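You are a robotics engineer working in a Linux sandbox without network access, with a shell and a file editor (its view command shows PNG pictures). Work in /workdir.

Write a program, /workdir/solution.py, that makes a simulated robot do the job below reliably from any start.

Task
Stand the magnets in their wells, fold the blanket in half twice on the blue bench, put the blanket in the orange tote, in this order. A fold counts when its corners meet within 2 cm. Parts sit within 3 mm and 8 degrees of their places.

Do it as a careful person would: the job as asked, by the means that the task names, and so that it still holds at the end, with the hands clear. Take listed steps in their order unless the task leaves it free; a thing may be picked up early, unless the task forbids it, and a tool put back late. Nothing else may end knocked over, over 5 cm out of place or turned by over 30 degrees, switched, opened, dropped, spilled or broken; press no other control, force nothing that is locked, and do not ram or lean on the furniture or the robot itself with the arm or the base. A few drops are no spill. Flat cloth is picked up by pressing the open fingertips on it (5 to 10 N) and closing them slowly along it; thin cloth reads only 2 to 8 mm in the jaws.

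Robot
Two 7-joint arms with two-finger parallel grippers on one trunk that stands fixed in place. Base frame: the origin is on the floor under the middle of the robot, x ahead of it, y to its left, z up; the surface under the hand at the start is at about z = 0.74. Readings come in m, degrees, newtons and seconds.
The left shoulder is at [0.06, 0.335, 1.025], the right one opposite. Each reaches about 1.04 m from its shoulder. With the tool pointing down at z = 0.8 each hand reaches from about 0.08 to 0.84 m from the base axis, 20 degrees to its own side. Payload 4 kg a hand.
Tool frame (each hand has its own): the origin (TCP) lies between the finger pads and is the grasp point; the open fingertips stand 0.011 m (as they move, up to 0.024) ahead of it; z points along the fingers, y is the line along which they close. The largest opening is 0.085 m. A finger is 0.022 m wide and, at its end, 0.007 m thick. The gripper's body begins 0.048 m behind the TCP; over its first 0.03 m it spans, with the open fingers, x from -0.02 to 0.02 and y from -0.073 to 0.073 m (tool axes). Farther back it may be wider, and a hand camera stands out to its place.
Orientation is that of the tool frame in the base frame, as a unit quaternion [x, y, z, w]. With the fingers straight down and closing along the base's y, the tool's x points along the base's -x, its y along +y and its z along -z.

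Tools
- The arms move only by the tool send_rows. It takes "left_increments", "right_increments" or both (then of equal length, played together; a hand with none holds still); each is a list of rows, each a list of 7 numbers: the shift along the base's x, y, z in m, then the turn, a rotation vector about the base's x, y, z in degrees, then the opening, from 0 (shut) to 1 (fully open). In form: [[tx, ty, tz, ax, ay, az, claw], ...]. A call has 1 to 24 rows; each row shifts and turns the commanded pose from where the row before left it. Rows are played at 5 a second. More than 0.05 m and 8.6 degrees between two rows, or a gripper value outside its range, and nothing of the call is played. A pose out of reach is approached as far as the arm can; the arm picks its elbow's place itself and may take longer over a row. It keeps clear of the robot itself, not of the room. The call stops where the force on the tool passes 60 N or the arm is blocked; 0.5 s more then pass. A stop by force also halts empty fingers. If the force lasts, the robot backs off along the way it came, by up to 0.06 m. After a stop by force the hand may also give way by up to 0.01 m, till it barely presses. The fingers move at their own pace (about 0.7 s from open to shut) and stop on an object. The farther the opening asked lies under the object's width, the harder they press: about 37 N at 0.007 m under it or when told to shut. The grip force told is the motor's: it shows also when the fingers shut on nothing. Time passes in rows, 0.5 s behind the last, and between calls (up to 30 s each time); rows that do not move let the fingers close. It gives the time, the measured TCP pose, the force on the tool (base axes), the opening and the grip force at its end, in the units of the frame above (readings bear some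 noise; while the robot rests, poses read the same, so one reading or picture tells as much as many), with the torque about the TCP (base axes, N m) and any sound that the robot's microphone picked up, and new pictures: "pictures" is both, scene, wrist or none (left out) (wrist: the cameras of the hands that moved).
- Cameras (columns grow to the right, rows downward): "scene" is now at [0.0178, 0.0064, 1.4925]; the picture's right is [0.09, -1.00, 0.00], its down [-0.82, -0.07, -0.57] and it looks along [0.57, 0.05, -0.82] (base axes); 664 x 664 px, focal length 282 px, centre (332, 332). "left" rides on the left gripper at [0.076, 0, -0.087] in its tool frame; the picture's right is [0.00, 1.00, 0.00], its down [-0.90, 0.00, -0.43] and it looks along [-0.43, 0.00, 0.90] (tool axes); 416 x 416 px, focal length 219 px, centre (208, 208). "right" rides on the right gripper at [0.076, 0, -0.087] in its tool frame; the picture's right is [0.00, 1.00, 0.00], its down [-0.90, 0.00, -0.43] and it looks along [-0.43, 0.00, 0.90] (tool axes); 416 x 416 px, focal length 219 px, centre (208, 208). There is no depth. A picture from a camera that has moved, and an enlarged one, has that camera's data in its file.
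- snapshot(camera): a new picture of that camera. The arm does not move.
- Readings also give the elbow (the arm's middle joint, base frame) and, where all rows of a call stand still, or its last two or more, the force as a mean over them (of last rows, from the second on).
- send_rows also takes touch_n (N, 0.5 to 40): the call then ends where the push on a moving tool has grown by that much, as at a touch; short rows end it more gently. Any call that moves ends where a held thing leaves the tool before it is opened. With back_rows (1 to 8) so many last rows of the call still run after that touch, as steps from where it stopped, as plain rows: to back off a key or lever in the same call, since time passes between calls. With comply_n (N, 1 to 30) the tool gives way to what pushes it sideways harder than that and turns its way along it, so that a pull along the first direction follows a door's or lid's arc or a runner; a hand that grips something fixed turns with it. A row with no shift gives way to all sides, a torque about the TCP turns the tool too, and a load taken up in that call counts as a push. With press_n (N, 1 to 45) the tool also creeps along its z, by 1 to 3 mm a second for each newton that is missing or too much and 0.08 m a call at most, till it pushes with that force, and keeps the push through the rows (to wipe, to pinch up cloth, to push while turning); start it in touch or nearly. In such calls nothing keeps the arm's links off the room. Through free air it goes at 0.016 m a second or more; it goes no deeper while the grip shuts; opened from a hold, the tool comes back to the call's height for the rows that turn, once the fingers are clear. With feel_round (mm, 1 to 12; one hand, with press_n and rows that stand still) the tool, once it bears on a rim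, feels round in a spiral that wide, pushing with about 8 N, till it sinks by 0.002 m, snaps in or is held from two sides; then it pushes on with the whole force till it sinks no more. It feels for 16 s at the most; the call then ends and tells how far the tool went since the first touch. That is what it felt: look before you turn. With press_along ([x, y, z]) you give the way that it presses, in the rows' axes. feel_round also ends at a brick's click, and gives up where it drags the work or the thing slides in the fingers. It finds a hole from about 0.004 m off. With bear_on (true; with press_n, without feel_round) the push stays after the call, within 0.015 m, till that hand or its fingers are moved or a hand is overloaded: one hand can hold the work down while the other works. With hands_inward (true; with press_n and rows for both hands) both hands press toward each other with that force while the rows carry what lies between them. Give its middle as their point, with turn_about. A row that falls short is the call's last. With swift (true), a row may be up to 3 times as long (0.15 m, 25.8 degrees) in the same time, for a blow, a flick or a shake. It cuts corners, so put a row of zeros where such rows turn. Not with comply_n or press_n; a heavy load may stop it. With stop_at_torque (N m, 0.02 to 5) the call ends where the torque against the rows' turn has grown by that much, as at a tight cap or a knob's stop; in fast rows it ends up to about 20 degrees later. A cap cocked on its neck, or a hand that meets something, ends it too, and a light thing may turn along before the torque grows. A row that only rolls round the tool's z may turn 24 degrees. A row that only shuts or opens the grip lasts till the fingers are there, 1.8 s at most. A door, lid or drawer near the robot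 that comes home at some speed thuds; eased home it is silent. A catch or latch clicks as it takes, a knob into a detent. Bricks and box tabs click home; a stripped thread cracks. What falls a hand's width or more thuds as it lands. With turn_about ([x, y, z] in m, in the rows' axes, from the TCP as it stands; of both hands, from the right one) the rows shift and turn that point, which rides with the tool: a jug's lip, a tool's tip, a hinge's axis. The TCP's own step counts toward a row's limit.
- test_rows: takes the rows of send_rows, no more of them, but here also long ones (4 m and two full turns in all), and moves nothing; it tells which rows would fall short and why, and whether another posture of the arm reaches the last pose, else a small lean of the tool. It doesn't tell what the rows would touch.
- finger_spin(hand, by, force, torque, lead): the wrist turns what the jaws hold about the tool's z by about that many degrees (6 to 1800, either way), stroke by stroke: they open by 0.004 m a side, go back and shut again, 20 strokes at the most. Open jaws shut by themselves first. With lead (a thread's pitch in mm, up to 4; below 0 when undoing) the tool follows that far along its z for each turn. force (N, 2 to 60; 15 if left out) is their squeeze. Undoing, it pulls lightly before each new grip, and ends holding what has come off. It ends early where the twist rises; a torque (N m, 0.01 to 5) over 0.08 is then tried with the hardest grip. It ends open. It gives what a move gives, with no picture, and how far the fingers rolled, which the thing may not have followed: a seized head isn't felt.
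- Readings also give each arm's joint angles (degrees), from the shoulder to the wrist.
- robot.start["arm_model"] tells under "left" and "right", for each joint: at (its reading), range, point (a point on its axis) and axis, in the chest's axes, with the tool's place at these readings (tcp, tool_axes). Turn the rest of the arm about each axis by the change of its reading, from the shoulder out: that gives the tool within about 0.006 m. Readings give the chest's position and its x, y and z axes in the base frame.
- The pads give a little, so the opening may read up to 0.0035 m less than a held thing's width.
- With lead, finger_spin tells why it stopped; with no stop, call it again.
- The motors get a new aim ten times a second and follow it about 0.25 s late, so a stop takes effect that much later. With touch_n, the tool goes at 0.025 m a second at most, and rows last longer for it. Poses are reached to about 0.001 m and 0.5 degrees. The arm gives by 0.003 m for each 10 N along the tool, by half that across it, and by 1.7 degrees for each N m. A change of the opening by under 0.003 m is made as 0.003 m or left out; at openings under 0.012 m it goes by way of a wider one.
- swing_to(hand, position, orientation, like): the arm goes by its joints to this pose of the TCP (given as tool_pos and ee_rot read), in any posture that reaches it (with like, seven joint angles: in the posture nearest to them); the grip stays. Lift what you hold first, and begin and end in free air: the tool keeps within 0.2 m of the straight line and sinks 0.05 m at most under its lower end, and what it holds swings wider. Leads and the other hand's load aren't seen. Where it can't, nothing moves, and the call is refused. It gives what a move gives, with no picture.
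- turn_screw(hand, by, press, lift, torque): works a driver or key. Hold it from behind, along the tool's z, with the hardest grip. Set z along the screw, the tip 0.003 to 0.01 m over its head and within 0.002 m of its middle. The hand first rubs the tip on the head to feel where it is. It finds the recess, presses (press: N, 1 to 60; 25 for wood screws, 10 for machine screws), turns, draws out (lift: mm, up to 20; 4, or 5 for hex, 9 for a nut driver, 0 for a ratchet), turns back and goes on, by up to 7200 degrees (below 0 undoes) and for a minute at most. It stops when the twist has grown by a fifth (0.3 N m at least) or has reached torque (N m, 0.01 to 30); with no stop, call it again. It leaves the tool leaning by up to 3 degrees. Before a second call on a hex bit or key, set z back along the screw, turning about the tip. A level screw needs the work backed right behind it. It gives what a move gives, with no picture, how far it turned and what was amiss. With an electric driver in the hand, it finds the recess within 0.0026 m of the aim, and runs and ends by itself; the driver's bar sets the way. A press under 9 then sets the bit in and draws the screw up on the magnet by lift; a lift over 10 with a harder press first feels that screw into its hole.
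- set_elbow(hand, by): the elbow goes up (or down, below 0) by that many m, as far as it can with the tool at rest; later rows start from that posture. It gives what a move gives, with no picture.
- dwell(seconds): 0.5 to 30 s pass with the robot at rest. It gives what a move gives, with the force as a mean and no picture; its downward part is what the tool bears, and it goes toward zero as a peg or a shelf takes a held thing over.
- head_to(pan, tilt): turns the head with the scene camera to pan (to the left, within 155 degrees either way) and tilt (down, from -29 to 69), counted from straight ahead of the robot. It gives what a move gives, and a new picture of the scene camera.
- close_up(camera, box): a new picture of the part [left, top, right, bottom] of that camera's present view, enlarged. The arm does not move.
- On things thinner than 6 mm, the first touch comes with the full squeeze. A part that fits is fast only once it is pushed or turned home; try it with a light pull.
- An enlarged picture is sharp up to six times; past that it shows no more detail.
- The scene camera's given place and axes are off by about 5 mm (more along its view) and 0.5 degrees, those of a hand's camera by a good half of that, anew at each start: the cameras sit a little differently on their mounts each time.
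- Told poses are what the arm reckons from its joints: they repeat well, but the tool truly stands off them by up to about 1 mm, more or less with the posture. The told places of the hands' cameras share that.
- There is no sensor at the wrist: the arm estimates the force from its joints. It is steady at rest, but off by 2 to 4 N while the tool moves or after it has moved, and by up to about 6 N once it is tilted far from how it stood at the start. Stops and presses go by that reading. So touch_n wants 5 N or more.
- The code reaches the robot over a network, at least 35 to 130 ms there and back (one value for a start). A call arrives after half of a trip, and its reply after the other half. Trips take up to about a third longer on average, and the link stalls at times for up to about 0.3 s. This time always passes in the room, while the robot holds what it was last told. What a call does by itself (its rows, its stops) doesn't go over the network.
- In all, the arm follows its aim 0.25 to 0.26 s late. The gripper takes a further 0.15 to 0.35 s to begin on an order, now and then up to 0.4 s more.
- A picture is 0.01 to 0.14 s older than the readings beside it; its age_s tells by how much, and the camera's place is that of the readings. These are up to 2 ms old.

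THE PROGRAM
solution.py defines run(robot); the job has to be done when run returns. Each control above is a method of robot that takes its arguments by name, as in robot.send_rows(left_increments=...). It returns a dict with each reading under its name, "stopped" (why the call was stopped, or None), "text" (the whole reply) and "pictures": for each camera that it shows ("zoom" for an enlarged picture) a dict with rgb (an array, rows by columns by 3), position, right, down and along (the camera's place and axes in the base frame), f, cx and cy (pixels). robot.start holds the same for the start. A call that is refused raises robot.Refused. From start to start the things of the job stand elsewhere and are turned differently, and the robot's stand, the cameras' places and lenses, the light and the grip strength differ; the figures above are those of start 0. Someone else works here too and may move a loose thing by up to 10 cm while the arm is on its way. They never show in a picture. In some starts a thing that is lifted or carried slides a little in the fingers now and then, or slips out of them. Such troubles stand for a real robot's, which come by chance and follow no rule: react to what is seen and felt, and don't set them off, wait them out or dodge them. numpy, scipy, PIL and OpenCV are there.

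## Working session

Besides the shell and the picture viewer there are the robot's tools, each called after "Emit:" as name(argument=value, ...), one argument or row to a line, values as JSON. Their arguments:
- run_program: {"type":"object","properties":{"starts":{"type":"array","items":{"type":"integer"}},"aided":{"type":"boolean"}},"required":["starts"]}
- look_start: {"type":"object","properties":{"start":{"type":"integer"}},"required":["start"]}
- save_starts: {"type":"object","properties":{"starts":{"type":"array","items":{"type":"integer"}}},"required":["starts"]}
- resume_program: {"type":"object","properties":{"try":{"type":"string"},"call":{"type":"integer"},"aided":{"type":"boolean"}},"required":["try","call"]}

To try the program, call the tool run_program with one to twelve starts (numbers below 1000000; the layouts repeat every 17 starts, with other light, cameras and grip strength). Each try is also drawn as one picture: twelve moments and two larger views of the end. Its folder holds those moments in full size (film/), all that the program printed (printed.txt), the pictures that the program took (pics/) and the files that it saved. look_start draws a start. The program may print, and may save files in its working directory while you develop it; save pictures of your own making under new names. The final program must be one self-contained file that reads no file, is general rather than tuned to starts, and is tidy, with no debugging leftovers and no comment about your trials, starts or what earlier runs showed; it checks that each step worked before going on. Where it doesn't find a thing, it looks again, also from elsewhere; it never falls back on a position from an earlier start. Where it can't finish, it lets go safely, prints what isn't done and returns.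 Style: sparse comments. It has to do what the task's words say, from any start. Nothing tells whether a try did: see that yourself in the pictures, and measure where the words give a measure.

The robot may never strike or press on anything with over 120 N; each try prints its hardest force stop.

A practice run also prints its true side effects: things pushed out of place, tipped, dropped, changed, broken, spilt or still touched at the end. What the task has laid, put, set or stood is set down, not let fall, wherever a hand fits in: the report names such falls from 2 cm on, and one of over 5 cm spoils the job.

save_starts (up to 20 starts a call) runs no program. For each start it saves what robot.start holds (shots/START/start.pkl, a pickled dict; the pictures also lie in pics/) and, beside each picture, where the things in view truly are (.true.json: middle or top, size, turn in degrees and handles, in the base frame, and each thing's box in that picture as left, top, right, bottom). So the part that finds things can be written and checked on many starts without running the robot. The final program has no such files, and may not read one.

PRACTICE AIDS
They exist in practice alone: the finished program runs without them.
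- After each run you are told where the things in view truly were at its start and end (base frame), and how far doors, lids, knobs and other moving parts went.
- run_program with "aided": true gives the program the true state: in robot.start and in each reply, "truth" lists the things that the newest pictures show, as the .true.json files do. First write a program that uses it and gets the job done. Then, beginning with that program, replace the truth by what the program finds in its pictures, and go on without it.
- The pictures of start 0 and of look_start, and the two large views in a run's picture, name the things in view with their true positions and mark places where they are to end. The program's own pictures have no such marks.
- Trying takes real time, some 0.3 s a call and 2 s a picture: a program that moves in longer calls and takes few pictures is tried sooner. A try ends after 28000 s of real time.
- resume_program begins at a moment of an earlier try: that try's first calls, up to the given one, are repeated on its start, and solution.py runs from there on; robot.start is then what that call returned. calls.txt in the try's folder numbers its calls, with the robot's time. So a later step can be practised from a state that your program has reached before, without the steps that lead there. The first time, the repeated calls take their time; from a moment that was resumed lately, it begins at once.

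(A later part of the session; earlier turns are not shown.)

View /workdir/v/a.png

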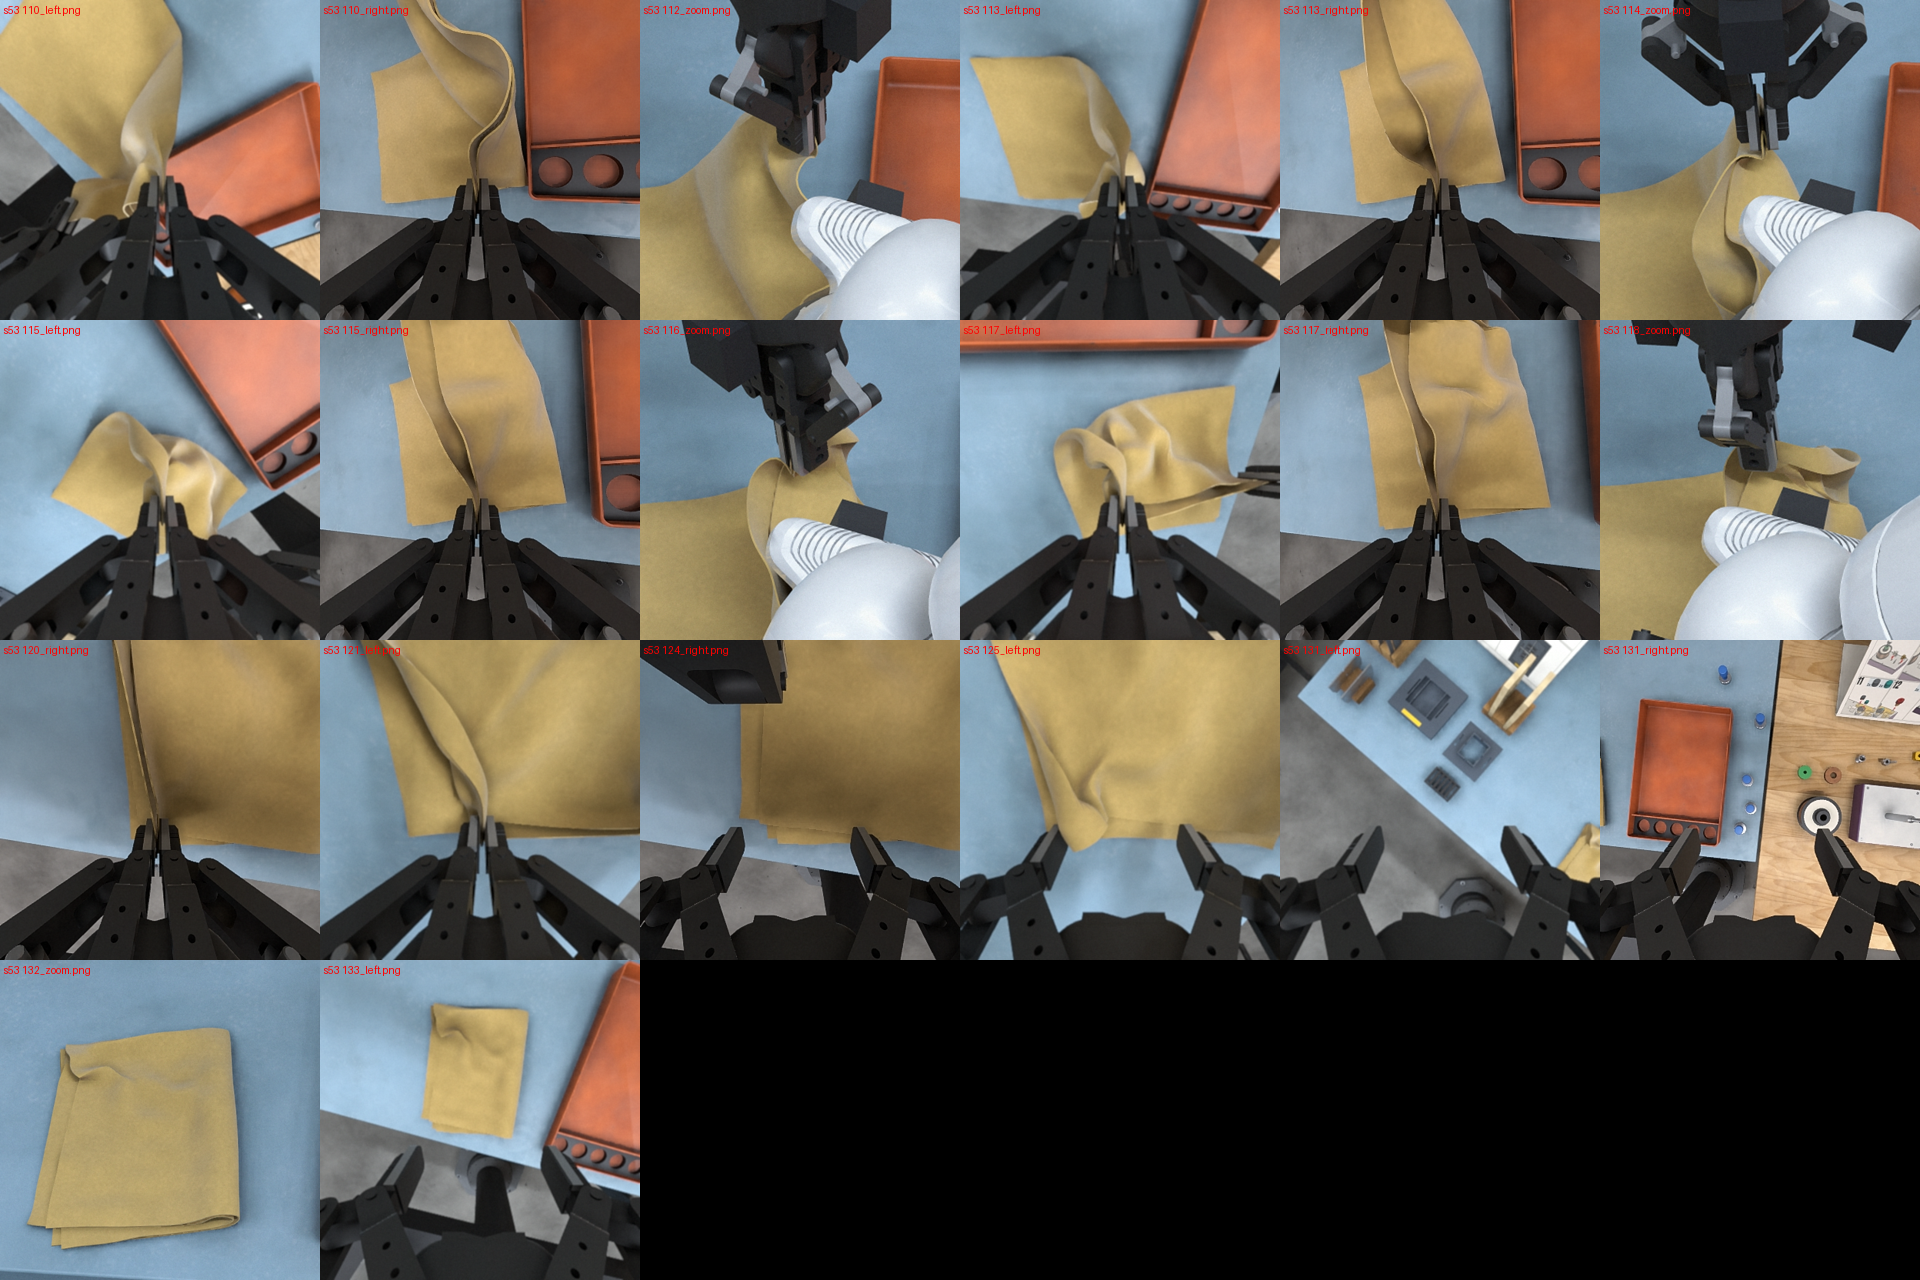

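```bash
cd /workdir && wc -l dev/*.py | tail -60 && cat dev/core.py
```

```text
   569 dev/cloth_v7.py
   586 dev/cloth_v8.py
   526 dev/cloth_v9.py
   526 dev/core.py
   323 dev/core_v2.py
   451 dev/core_v3.py
   478 dev/core_v4.py
   512 dev/core_v5.py
    39 dev/dbg.py
    30 dev/e1.py
    26 dev/e2.py
    56 dev/e3.py
    39 dev/e4.py
    36 dev/e5.py
    44 dev/e6.py
    20 dev/f2.py
    10 dev/hang.py
   243 dev/magnets.py
    31 dev/main.py
    13 dev/mont.py
    11 dev/odd.py
    22 dev/off.py
    13 dev/pics.py
    26 dev/resume.py
   146 dev/room.py
   141 dev/room_v1.py
     6 dev/sub.py
    16 dev/t1.py
    38 dev/t10.py
    43 dev/t11.py
    15 dev/t12.py
    12 dev/t13.py
    45 dev/t14.py
    37 dev/t15.py
    39 dev/t16.py
    32 dev/t17.py
    26 dev/t18.py
    43 dev/t19.py
    18 dev/t2.py
    13 dev/t20.py
    54 dev/t21.py
    61 dev/t22.py
    58 dev/t23.py
    55 dev/t24.py
    57 dev/t25.py
    43 dev/t26.py
    56 dev/t27.py
    19 dev/t28.py
    36 dev/t29.py
    14 dev/t3.py
    10 dev/t30.py
    37 dev/t31.py
    95 dev/t32.py
    46 dev/t4.py
    25 dev/t5.py
    41 dev/t6.py
    57 dev/t7.py
    27 dev/t8.py
    26 dev/t9.py
 12342 total
"""Stand the magnets in their wells, fold the blanket twice, and lay it in the tote."""
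import collections
import contextlib
import itertools
import math

import cv2
import numpy as np
from scipy import ndimage, optimize
from scipy.spatial.transform import Rotation

HANDS = ('left', 'right')
SIDE = {'left': 1, 'right': -1}
OTHER = {'left': 'right', 'right': 'left'}
UP = np.array([0.0, 0.0, 1.0])

SHOULDER = {h: np.array([0.06, 0.335 * SIDE[h], 1.025]) for h in HANDS}
UPPER_ARM, FOREARM, WRIST_TO_TIP = 0.421, 0.314, 0.333
TIP = 0.024
STROKE = 0.085
TOP = 0.74
BENCH_TINT = np.array([0.75, 0.91, 1.0])


class Setback(Exception):
    """A step did not work out."""


# ---------------------------------------------------------------- geometry
# A pose is [x, y, z, heading, tilt, bank]: the place of the shut fingertips, the way the hand's
# camera faces, and how far the fingers point from straight down to that way and to its right.

def norm(v):
    return np.linalg.norm(v, axis=-1)


def unit(v):
    return v / norm(v)[..., None]


def way(degrees):
    a = np.radians(degrees)
    return np.stack([np.cos(a), np.sin(a), np.zeros_like(a)], -1)


def heading(v):
    return np.degrees(np.arctan2(v[..., 1], v[..., 0]))


def wrap(degrees):
    return (degrees + 180) % 360 - 180


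def at(p, z):
    q = np.array(p, float)
    q[..., 2] = z
    return q


class Frame:
    """A place and a way on the bench top; several at once if they are arrays."""

    def __init__(self, origin, az):
        self.origin, self.az = origin, np.asarray(az, float)
        self.ahead, self.left = way(az), way(az + 90)

    def __call__(self, ahead, left=0.0, up=0.0):
        return self.origin + ahead * self.ahead + left * self.left + up * UP

    def __getitem__(self, index):
        return Frame(self.origin[index], self.az[index])

    def shifted(self, ahead, up=0.0):
        return Frame(self(ahead, 0, up), self.az)

    def turned(self, by):
        return Frame(self.origin, self.az + by)

    def box(self, length, width):
        return np.array([self(a * length / 2, s * width / 2) for a in (-1, -0.5, 0, 0.5, 1) for s in (-1, -0.5, 0, 0.5, 1)])

    def local(self, points):
        d = points[..., :3] - self.origin
        return d @ self.ahead, d @ self.left


def grid(centre, radius, cell):
    ticks = np.arange(-radius, radius, cell)
    return centre + np.stack([*np.meshgrid(ticks, ticks, indexing='ij'), np.zeros((len(ticks),) * 2)], -1)


def pose(p, az, tilt, bank=0):
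    p = np.asarray(p, float)
    return np.stack(np.broadcast_arrays(p[..., 0], p[..., 1], p[..., 2], az, tilt, bank), -1)


def moved(q, by):
    return q + np.concatenate([by, np.zeros_like(by)], -1)


def axes(q):
    t, b = np.radians(q[..., 4:5]), np.radians(q[..., 5:6])
    f, down = way(q[..., 3]), way(q[..., 3] - 90) * np.sin(b) - UP * np.cos(b)
    x, z = f * np.cos(t) - down * np.sin(t), f * np.sin(t) + down * np.cos(t)
    return x, np.cross(z, x), z


def rotation(q):
    return Rotation.from_matrix(np.stack(axes(q), -1))


def outward(hand, p):
    return heading(p[..., :3] - SHOULDER[hand])


def joints(hand, q):
    """Wrist and raised elbow for a pose."""
    wrist = q[..., :3] - WRIST_TO_TIP * axes(q)[2]
    span = norm(wrist - SHOULDER[hand])[..., None]
    along = (wrist - SHOULDER[hand]) / span
    foot = np.clip((UPPER_ARM ** 2 - FOREARM ** 2 + span ** 2) / (2 * span), 0, UPPER_ARM)
    lift = unit(UP - along[..., 2:] * along)
    return wrist, SHOULDER[hand] + foot * along + np.sqrt(UPPER_ARM ** 2 - foot ** 2) * lift


def posture(hand, q):
    """Rough joint angles for a pose, with the elbow up."""
    wrist, elbow = joints(hand, q)
    az = outward(hand, wrist)
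    upper, fore, tool = (math.degrees(math.atan2(v @ way(az), v[2])) % 360
                         for v in (elbow - SHOULDER[hand], wrist - elbow, axes(q)[2]))
    roll = SIDE[hand] * (az - heading(axes(q)[1]) - 90)
    return [float(wrap(a)) for a in (-SIDE[hand] * az, upper, 0, fore - upper, 0, max(wrap(tool - fore), 10), roll)]


def strain(hand, q):
    """0 where the arm is at ease, 1 near the end of a joint's range."""
    wrist, elbow = joints(hand, q)
    span = norm(wrist - SHOULDER[hand])
    bend = np.degrees(np.arccos(np.clip((unit(wrist - elbow) * axes(q)[2]).sum(-1), -1, 1)))
    turn = np.abs(wrap(q[..., 3] - outward(hand, wrist)))
    lead = ((elbow - SHOULDER[hand]) * way(outward(hand, wrist))).sum(-1)
    parts = [(span - 0.63) / 0.09, (span - 0.7) / 0.01, (0.36 - span) / 0.09, (0.3 - span) / 0.02,
             (bend - 85) / 40, (bend - 108) / 5, (turn - 100) / 50, (0.06 - lead) / 0.08]
    return sum(np.maximum(p, 0) ** 2 for p in parts)


def straightness(hand, q):
    """Grows as the wrist nears its straight posture, where it may flip over."""
    wrist, elbow = joints(hand, q)
    out = way(outward(hand, wrist))
    fore, tool = (np.degrees(np.arctan2((v * out).sum(-1), -v[..., 2])) for v in (wrist - elbow, axes(q)[2]))
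    return (np.maximum(20 - (fore - tool), 0) / 50) ** 2


def choices(hand, p, az=None, tilt=25, tilts=(0, 40), swing=0, roll=0):
    """Poses at each point p round the wished heading and tilt, and their costs."""
    p = np.asarray(p, float)
    az = outward(hand, p) if az is None else np.broadcast_to(az, p.shape[:-1])
    grid = np.meshgrid(np.arange(-swing, swing + 1, 15), np.arange(tilts[0], tilts[1] + 1, 10 if roll else 5),
                       np.arange(-roll, roll + 1, 15))
    turns, leans, rolls = (a.ravel() for a in grid)
    q = pose(p[..., None, :], az[..., None] + turns, leans, rolls)
    return q, strain(hand, q) + straightness(hand, q) + (turns / 150) ** 2 + ((leans - tilt) / 80) ** 2 + (rolls / 45) ** 2


def pick(poses, index):
    return np.take_along_axis(poses, index[..., None, None], -2)[..., 0, :]


def easiest(hand, p, *wishes, **freedom):
    """The least strained of the choices, and its cost."""
    q, cost = choices(hand, p, *wishes, **freedom)
    return pick(q, cost.argmin(-1)), cost.min(-1)


def resting(hand, focus):
    """A pose out of the way of work at a point."""
    p = SHOULDER[hand] + 0.5 * way(outward(hand, focus) + SIDE[hand] * 40)
    return pose(at(p, 1.06), outward(hand, p), 25)


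def screened(across, down):
    """How far bearings from a hand's camera lie outside its picture, and how far behind its open fingers."""
    outside = np.maximum(np.maximum(abs(across), -down) - 0.87, down - 0.56)
    return np.maximum(outside, 0), np.clip(np.minimum(down - 0.1, abs(across) - 0.28), 0, 0.1)


def sightings(hand, points):
    """Poses from which the hand's camera shows some points closely and steeply, and their costs."""
    centre = points.mean(0)
    ups, backs, turns, leans = (a.ravel() for a in np.meshgrid(
        np.arange(0.15, 0.47, 0.035), np.arange(-0.04, 0.29, 0.04), np.arange(-45, 46, 15), np.arange(0, 61, 6)))
    az = outward(hand, centre) + turns
    q = pose(centre + ups[:, None] * UP - backs[:, None] * way(az), az, leans)
    x, y, z = axes(q)
    rays = points[:, None] - (q[:, :3] + 0.076 * x - 0.111 * z)
    depth, across, down = ((rays * axis).sum(-1) for axis in (0.9 * z - 0.43 * x, y, -0.9 * x - 0.43 * z))
    outside, shaded = screened(across / np.maximum(depth, 0.01), down / np.maximum(depth, 0.01))
    blur = (rays ** 2).sum(-1) / -rays[..., 2]
    return q, (strain(hand, q) + straightness(hand, q) + (turns / 120) ** 2
               + 30 * outside.max(0) + 8 * shaded.max(0) + 20 * shaded.mean(0) + 3 * blur.max(0))


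def in_reach(hand, q):
    """The pose, drawn back toward the shoulder if it is too far out."""
    wrist = joints(hand, q)[0]
    return moved(q, -max(norm(wrist - SHOULDER[hand]) - 0.7, 0) * way(outward(hand, wrist)))


HAND_BALLS = np.array([  # tool x, tool y, distance behind the tips, radius
    [0, 0, 0.02, 0.022], [0, 0.04, 0.075, 0.03], [0, -0.04, 0.075, 0.03], [0, 0, 0.13, 0.045],
    [0.076, 0, 0.125, 0.03], [0.06, 0, 0.175, 0.045], [0, 0, 0.2, 0.045], [0, 0, 0.27, 0.045], [0, 0, 0.333, 0.055]])
RADII = np.r_[HAND_BALLS[:, 3], np.full(7, 0.055)]


def balls(hand, q):
    x, y, z = (a[..., None, :] for a in axes(q))
    wrist, elbow = (a[..., None, :] for a in joints(hand, q))
    s = np.array([0.25, 0.5, 0.75, 1.0])[:, None]
    b = HAND_BALLS
    return np.concatenate([q[..., None, :3] + b[:, :1] * x + b[:, 1:2] * y - b[:, 2:3] * z,
                           wrist + s * (elbow - wrist), elbow + s[:3] * (SHOULDER[hand] - elbow)], -2)


def clearance(poses):
    """Free space between the two arms."""
    a, b = (balls(h, poses[h]) for h in HANDS)
    squares = (a * a).sum(-1)[..., :, None] + (b * b).sum(-1)[..., None, :] - 2 * a @ b.swapaxes(-1, -2)
    return (np.sqrt(abs(squares)) - (RADII[:, None] + RADII)).min((-1, -2))


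# ---------------------------------------------------------------- pictures

Patch = collections.namedtuple('Patch', 'middle radius roundness points')


def rings(mask):
    """The outlines of a mask's patches as (column, row), largest first."""
    found = cv2.findContours(mask.astype(np.uint8), cv2.RETR_EXTERNAL, cv2.CHAIN_APPROX_NONE)[0]
    return [ring[:, 0] for ring in sorted(found, key=cv2.contourArea, reverse=True)]


def filled(ring, like):
    return cv2.fillPoly(np.zeros(like.shape, np.uint8), [ring], 1) > 0


class View:
    def __init__(self, picture, gain=1.0, shift=(0, 0, 0)):
        self.rgb = np.asarray(picture['rgb'])
        self.axes = np.array([picture['right'], picture['down'], picture['along']], float)
        self.place = np.asarray(picture['position'], float) + shift @ self.axes
        self.f = picture['f']
        self.centre = np.array([picture['cx'], picture['cy']]) - 0.5
        soft = cv2.GaussianBlur(self.rgb.astype(np.float32), (0, 0), 0.8) * gain + 2
        self.r, self.g, self.b = np.moveaxis(soft, -1, 0)

    def pixel(self, points):
        d = (points - self.place) @ self.axes.T
        return self.centre + self.f * d[..., :2] / np.maximum(d[..., 2:], 1e-3)

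    def shows(self, points, border=6):
        px = self.pixel(points)
        return ((px > border) & (px < self.rgb.shape[0] - border)).all(-1)

    def unscreened(self, points):
        """Whether a hand's camera sees points past the fingers."""
        across, down = np.moveaxis((self.pixel(points) - self.centre) / self.f, -1, 0)
        return sum(screened(across, down)) < 0.03

    def ray(self, pixels):
        d = (np.asarray(pixels, float) - self.centre) / self.f
        return d @ self.axes[:2] + self.axes[2]

    def ground(self, pixels, z=TOP):
        ray = self.ray(pixels)
        return self.place + ray * (z - self.place[2]) / np.minimum(ray[..., 2:], -0.05)

    def sample(self, image, points, outside=0.0):
        px = self.pixel(points)
        return ndimage.map_coordinates(image.astype(np.float32), [px[..., 1], px[..., 0]], order=1, cval=outside)

    def yellow(self):
        return (self.b < 0.8 * self.g) & (self.g > 0.73 * self.r) & (self.g < 0.99 * self.r) & (self.r > 35)

    def orange(self):
        return (self.g < 0.7 * self.r) & (self.b < 0.9 * self.g) & (self.r > 60)

    def pale_blue(self):
        tinted = (self.r < 0.84 * self.b) & (self.g > 0.83 * self.b) & (self.g < 0.99 * self.b) & (self.g > 65)
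        return tinted & (self.g > 0.68 * np.median(self.g[tinted])) if tinted.any() else tinted

    def deep_blue(self):
        return (self.r < 0.6 * self.b) & (self.g < 0.78 * self.b) & (self.b > 45)

    def patches(self, mask, z):
        """The patches of a mask, laid onto a level."""
        labels, _ = ndimage.label(mask)
        for pixels in ndimage.value_indices(labels, ignore_value=0).values():
            points = self.ground(np.stack(pixels[::-1], -1), z)
            areas = ((points - self.place) @ self.axes[2]) ** 3 / (self.f ** 2 * (self.place[2] - z))
            middle = np.average(points, 0, areas)
            radius = math.sqrt(abs(areas.sum()) / math.pi)
            yield Patch(middle, radius, radius / max(norm(points - middle).max(), radius), points)

    def white_balance(self):
        """Gains that give the bench, the bluest wide surface, its true tint."""
        lit = np.stack([self.r, self.g, self.b], -1)[(self.g > 60) & (self.b < 250)]
        tint = lit[:, 0] / lit[:, 2]
        gain = BENCH_TINT / np.median(lit[tint < 1.08 * np.percentile(tint, 4)], 0)
        return gain / gain[1]

    def mount_error(self, tcp, turn, gap):
        """How far the camera sits off its told place, from the open fingers' outline; None if that is not clear."""
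        pads = tcp + turn.apply([[x, s * gap / 2, z] for s in (-1, 1)
                                 for x, z in ((0.011, 0.011), (-0.011, 0.011), (-0.011, -0.02))])
        px = self.pixel(pads).reshape(2, 3, 2)
        rows = np.arange(int(px[0, 0, 1]) + 14, int(px[0, 1, 1]) + 26)
        edges = []
        for (column, _), s in zip(px[:, 1], (-1, 1)):
            columns = int(column) + s * np.arange(-14, 28)
            strip = self.rgb[rows[:, None], columns].sum(-1).astype(float)
            level = (strip[:, :4].mean(1) + np.percentile(strip, 15, axis=1)) / 2
            first = np.maximum((strip < level[:, None]).argmax(1), 1)
            light, dark = (strip[np.arange(len(rows)), first + k] for k in (-1, 0))
            edges.append(columns[first] - s * (level - dark) / np.maximum(light - dark, 1))

        def misfit(shift):
            outline = self.pixel(pads - shift @ self.axes).reshape(2, 3, 2)
            return np.concatenate([np.interp(rows, p[:, 1], p[:, 0]) - e for p, e in zip(outline, edges)])

        fit = optimize.least_squares(misfit, np.zeros(3), x_scale=0.001, loss='cauchy', f_scale=0.5)
        return fit.x if np.percentile(abs(fit.fun), 90) < 0.8 else None


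# ---------------------------------------------------------------- motion

class Arms:
    def __init__(self, robot):
        self.robot = robot
        self.now = robot.start
        self.claw = {h: 1.0 for h in HANDS}
        self.gain, self.shift = {}, {}
        scene = View(robot.start['pictures']['scene'])
        self.focus = scene.ground(scene.centre)

    def call(self, name, **arguments):
        try:
            reply = getattr(self.robot, name)(**arguments)
        except self.robot.Refused as refusal:
            raise Setback(f'{name} was refused: {refusal}') from refusal
        if 'left_tool_pos' in reply:
            self.now = reply
        return reply

    def look(self, camera, reply=None):
        """A camera's view, from a reply if it holds one; the camera is calibrated as soon as a view allows it."""
        if not reply or camera not in reply['pictures']:
            reply = self.call('snapshot', camera=camera)
        picture = reply['pictures'][camera]
        if camera not in self.gain:
            self.gain[camera] = View(picture).white_balance()
        if camera in HANDS and camera not in self.shift and reply is self.now and self.gap(camera) > STROKE - 0.0005:
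            shift = View(picture).mount_error(self.now[camera + '_tool_pos'], self.turned(camera), self.gap(camera))
            print('shift', camera, shift, self.gain[camera])
            if shift is not None:
                self.shift[camera] = shift
        return View(picture, self.gain[camera], self.shift.get(camera, (0, 0, 0)))

    def gap(self, hand):
        return self.now[hand + '_finger_gap']

    def holds(self, hand):
        return self.claw[hand] == 0 and self.gap(hand) > 0.001

    def turned(self, hand):
        return Rotation.from_quat(self.now[hand + '_ee_rot'])

    def tip(self, hand):
        return np.array(self.now[hand + '_tool_pos']) + self.turned(hand).apply([0, 0, TIP])

    def pose(self, hand):
        x, y, z = self.turned(hand).as_matrix().T
        az = heading(y) + 90
        tilt = math.degrees(math.atan2(z @ way(az), x @ way(az)))
        return pose(self.tip(hand), wrap(az), tilt, math.degrees(math.asin(y[2])))

    def play(self, rows, pictures='none', **options):
        count = len(next(iter(rows.values())))
        for i in range(0, count, 24):
            part = {h + '_increments': np.asarray(r[i:i + 24], float).tolist() for h, r in rows.items()}
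            reply = self.call('send_rows', pictures=pictures if i + 24 >= count else 'none', **part, **options)
            if reply['stopped']:
                break
        return reply

    def route(self, ways, step=0.045, ease=False):
        """Poses of both hands, row by row, along the given waypoints."""
        knots = {}
        for h, points in ways.items():
            k = np.array([self.pose(h), *points])
            out = outward(h, k)
            k[:, 3] = out + wrap(k[:, 3] - out)
            knots[h] = k
        legs = [np.diff(k, axis=0) for k in knots.values()]
        length = np.max([np.maximum(norm(d[:, :3]) / step, norm(d[:, 3:]) / 7.5) for d in legs], 0)
        marks = np.r_[0, np.cumsum(length + 1e-6)]
        pace = np.ones(math.ceil(marks[-1]))
        if ease and len(pace) > 1:
            pace = np.r_[0.25, 0.6, pace[1:], 0.6, 0.25]
        times = np.r_[0, np.cumsum(pace)] / pace.sum() * marks[-1]
        return {h: np.stack([np.interp(times, marks, k[:, i]) for i in range(6)], 1) for h, k in knots.items()}

    def room(self, track):
        """Free space between the arms at each row of a route."""
        return clearance({h: track.get(h, self.pose(h)) for h in HANDS})

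    def glide(self, ways, step=0.045, rest=0, ease=True, pictures='none', **options):
        """Moves the hands together through their waypoints, and checks that they got there."""
        track = self.route(ways, step, ease)
        room = self.room(track)
        if room[1:].min() < min(0.0, room[0] - 0.003):
            raise Setback('the arms would meet')
        rows = {}
        for h, q in track.items():
            turn = Rotation.concatenate([self.turned(h), rotation(q[1:])])
            place = q[:, :3] - turn.apply([0, 0, TIP])
            steps = np.c_[np.diff(place, axis=0), (turn[1:] * turn[:-1].inv()).as_rotvec(degrees=True)]
            steps[:, 3:] /= np.maximum(norm(steps[:, 3:]) / 8.5, 1)[:, None]
            steps = np.r_[steps, np.zeros((rest, 6))]
            rows[h] = np.c_[steps, np.full(len(steps), self.claw[h])]
        reply = self.play(rows, pictures, **options)
        if not options and any(norm(self.tip(h) - q[-1, :3]) > 0.02 for h, q in track.items()):
            raise Setback('a hand did not get to its place')
        return reply

    def go(self, hand, *points, **options):
        return self.glide({hand: points}, **options)

    def view_from(self, hand, *points, rest=0):
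        return self.look(hand, self.go(hand, *points, rest=rest, pictures='wrist'))

    def swing(self, hand, q):
        """Goes by the joints, to a posture with the elbow up and the wrist mid-range."""
        turn = rotation(q)
        self.call('swing_to', hand=hand, position=(q[:3] - turn.apply([0, 0, TIP])).tolist(),
                  orientation=turn.as_quat().tolist(), like=posture(hand, q))
        if norm(self.tip(hand) - q[:3]) > 0.02:
            raise Setback('a hand did not get to its place')

    def at_ease(self, hand):
        angles = self.now[hand + '_joint angles']
        sag = norm(self.now[hand + '_elbow'] - joints(hand, self.pose(hand))[1])
        return sag < 0.12 and angles[5] > 0 and max(abs(angles[2]), abs(angles[4])) < 80

    def grip(self, hands, opening):
        for h in hands:
            self.claw[h] = min(opening / STROKE, 1.0)
        self.play({h: [[0] * 6 + [self.claw[h]]] for h in hands})

    def rest_pose(self, hand):
        return resting(hand, self.focus)

    def rise(self, *hands, z=0.88):
        low = {h: [in_reach(h, at(self.pose(h), z))] for h in hands if self.tip(h)[2] < z - 0.01}
        if low:
            self.glide(low)

    def withdraw(self, hand):
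        """One hand opens and goes to its rest."""
        if self.claw[hand] < 1:
            self.grip([hand], STROKE)
        self.rise(hand, z=0.92)
        if not self.at_ease(hand):
            self.swing(hand, self.rest_pose(hand))
        elif norm(self.tip(hand) - self.rest_pose(hand)[:3]) > 0.01:
            self.go(hand, self.rest_pose(hand))

    def tight(self, goals):
        """Whether the arms would come close on their direct ways."""
        room = self.room(self.route({h: [goals[h]] for h in HANDS}))
        return room.min() < min(0.04, room[0] - 0.005, room[-1] - 0.005)

    def first(self, goals):
        """The hand that should lead if the two go to their goals one after the other."""
        return max(HANDS, key=lambda h: self.room(self.route(
            {h: [goals[h]] * 2, OTHER[h]: [self.pose(OTHER[h]), goals[OTHER[h]]]})).clip(max=0.05).min())

    def reach(self, goals, pictures='none'):
        """Takes the open hands to their poses or else their rests; by way of these if they are in each other's way."""
        for h in HANDS:
            self.claw[h] = 1.0
        rests = {h: self.rest_pose(h) for h in HANDS}
        goals = rests | goals
        cramped = [h for h in HANDS if not self.at_ease(h)]
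        if cramped or self.tight(goals):
            self.rise(*HANDS)
            leader = self.first(rests)
            for h in (leader, OTHER[leader]):
                (self.swing if h in cramped else self.go)(h, rests[h])
        if self.tight(goals):
            leader = self.first(goals)
            self.go(leader, goals[leader])
        moving = [h for h in HANDS if norm(self.tip(h) - goals[h][:3]) > 0.005 or self.gap(h) < STROKE - 0.003
                  or (self.turned(h).inv() * rotation(goals[h])).magnitude() > 0.03]
        return self.glide({h: [goals[h]] for h in moving or HANDS}, pictures=pictures)

    def view_at(self, hand, q):
        return self.look(hand, self.reach({hand: q}, 'wrist'))

    def overlook(self, points):
        """A view of some points from above, by the hand that gets it more easily."""
        options = []
        for h in HANDS:
            q, cost = sightings(h, points)
            q, cost = q[cost.argsort()[:200]], np.sort(cost)[:200]
            cost += 5 * (clearance({h: q, OTHER[h]: self.rest_pose(OTHER[h])}) < 0.06)
            options.append((cost.min(), h, q[cost.argmin()]))
        self.rise(*HANDS, z=TOP + 0.08)
        return self.view_at(*min(options)[1:])


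def nearer(point):
    """The hand that gets to a point more easily."""
    return min(HANDS, key=lambda h: easiest(h, point, tilts=(0, 40 + 100 * (point[2] - TOP)))[1]
               + 0.2 * norm(point - SHOULDER[h]))
```

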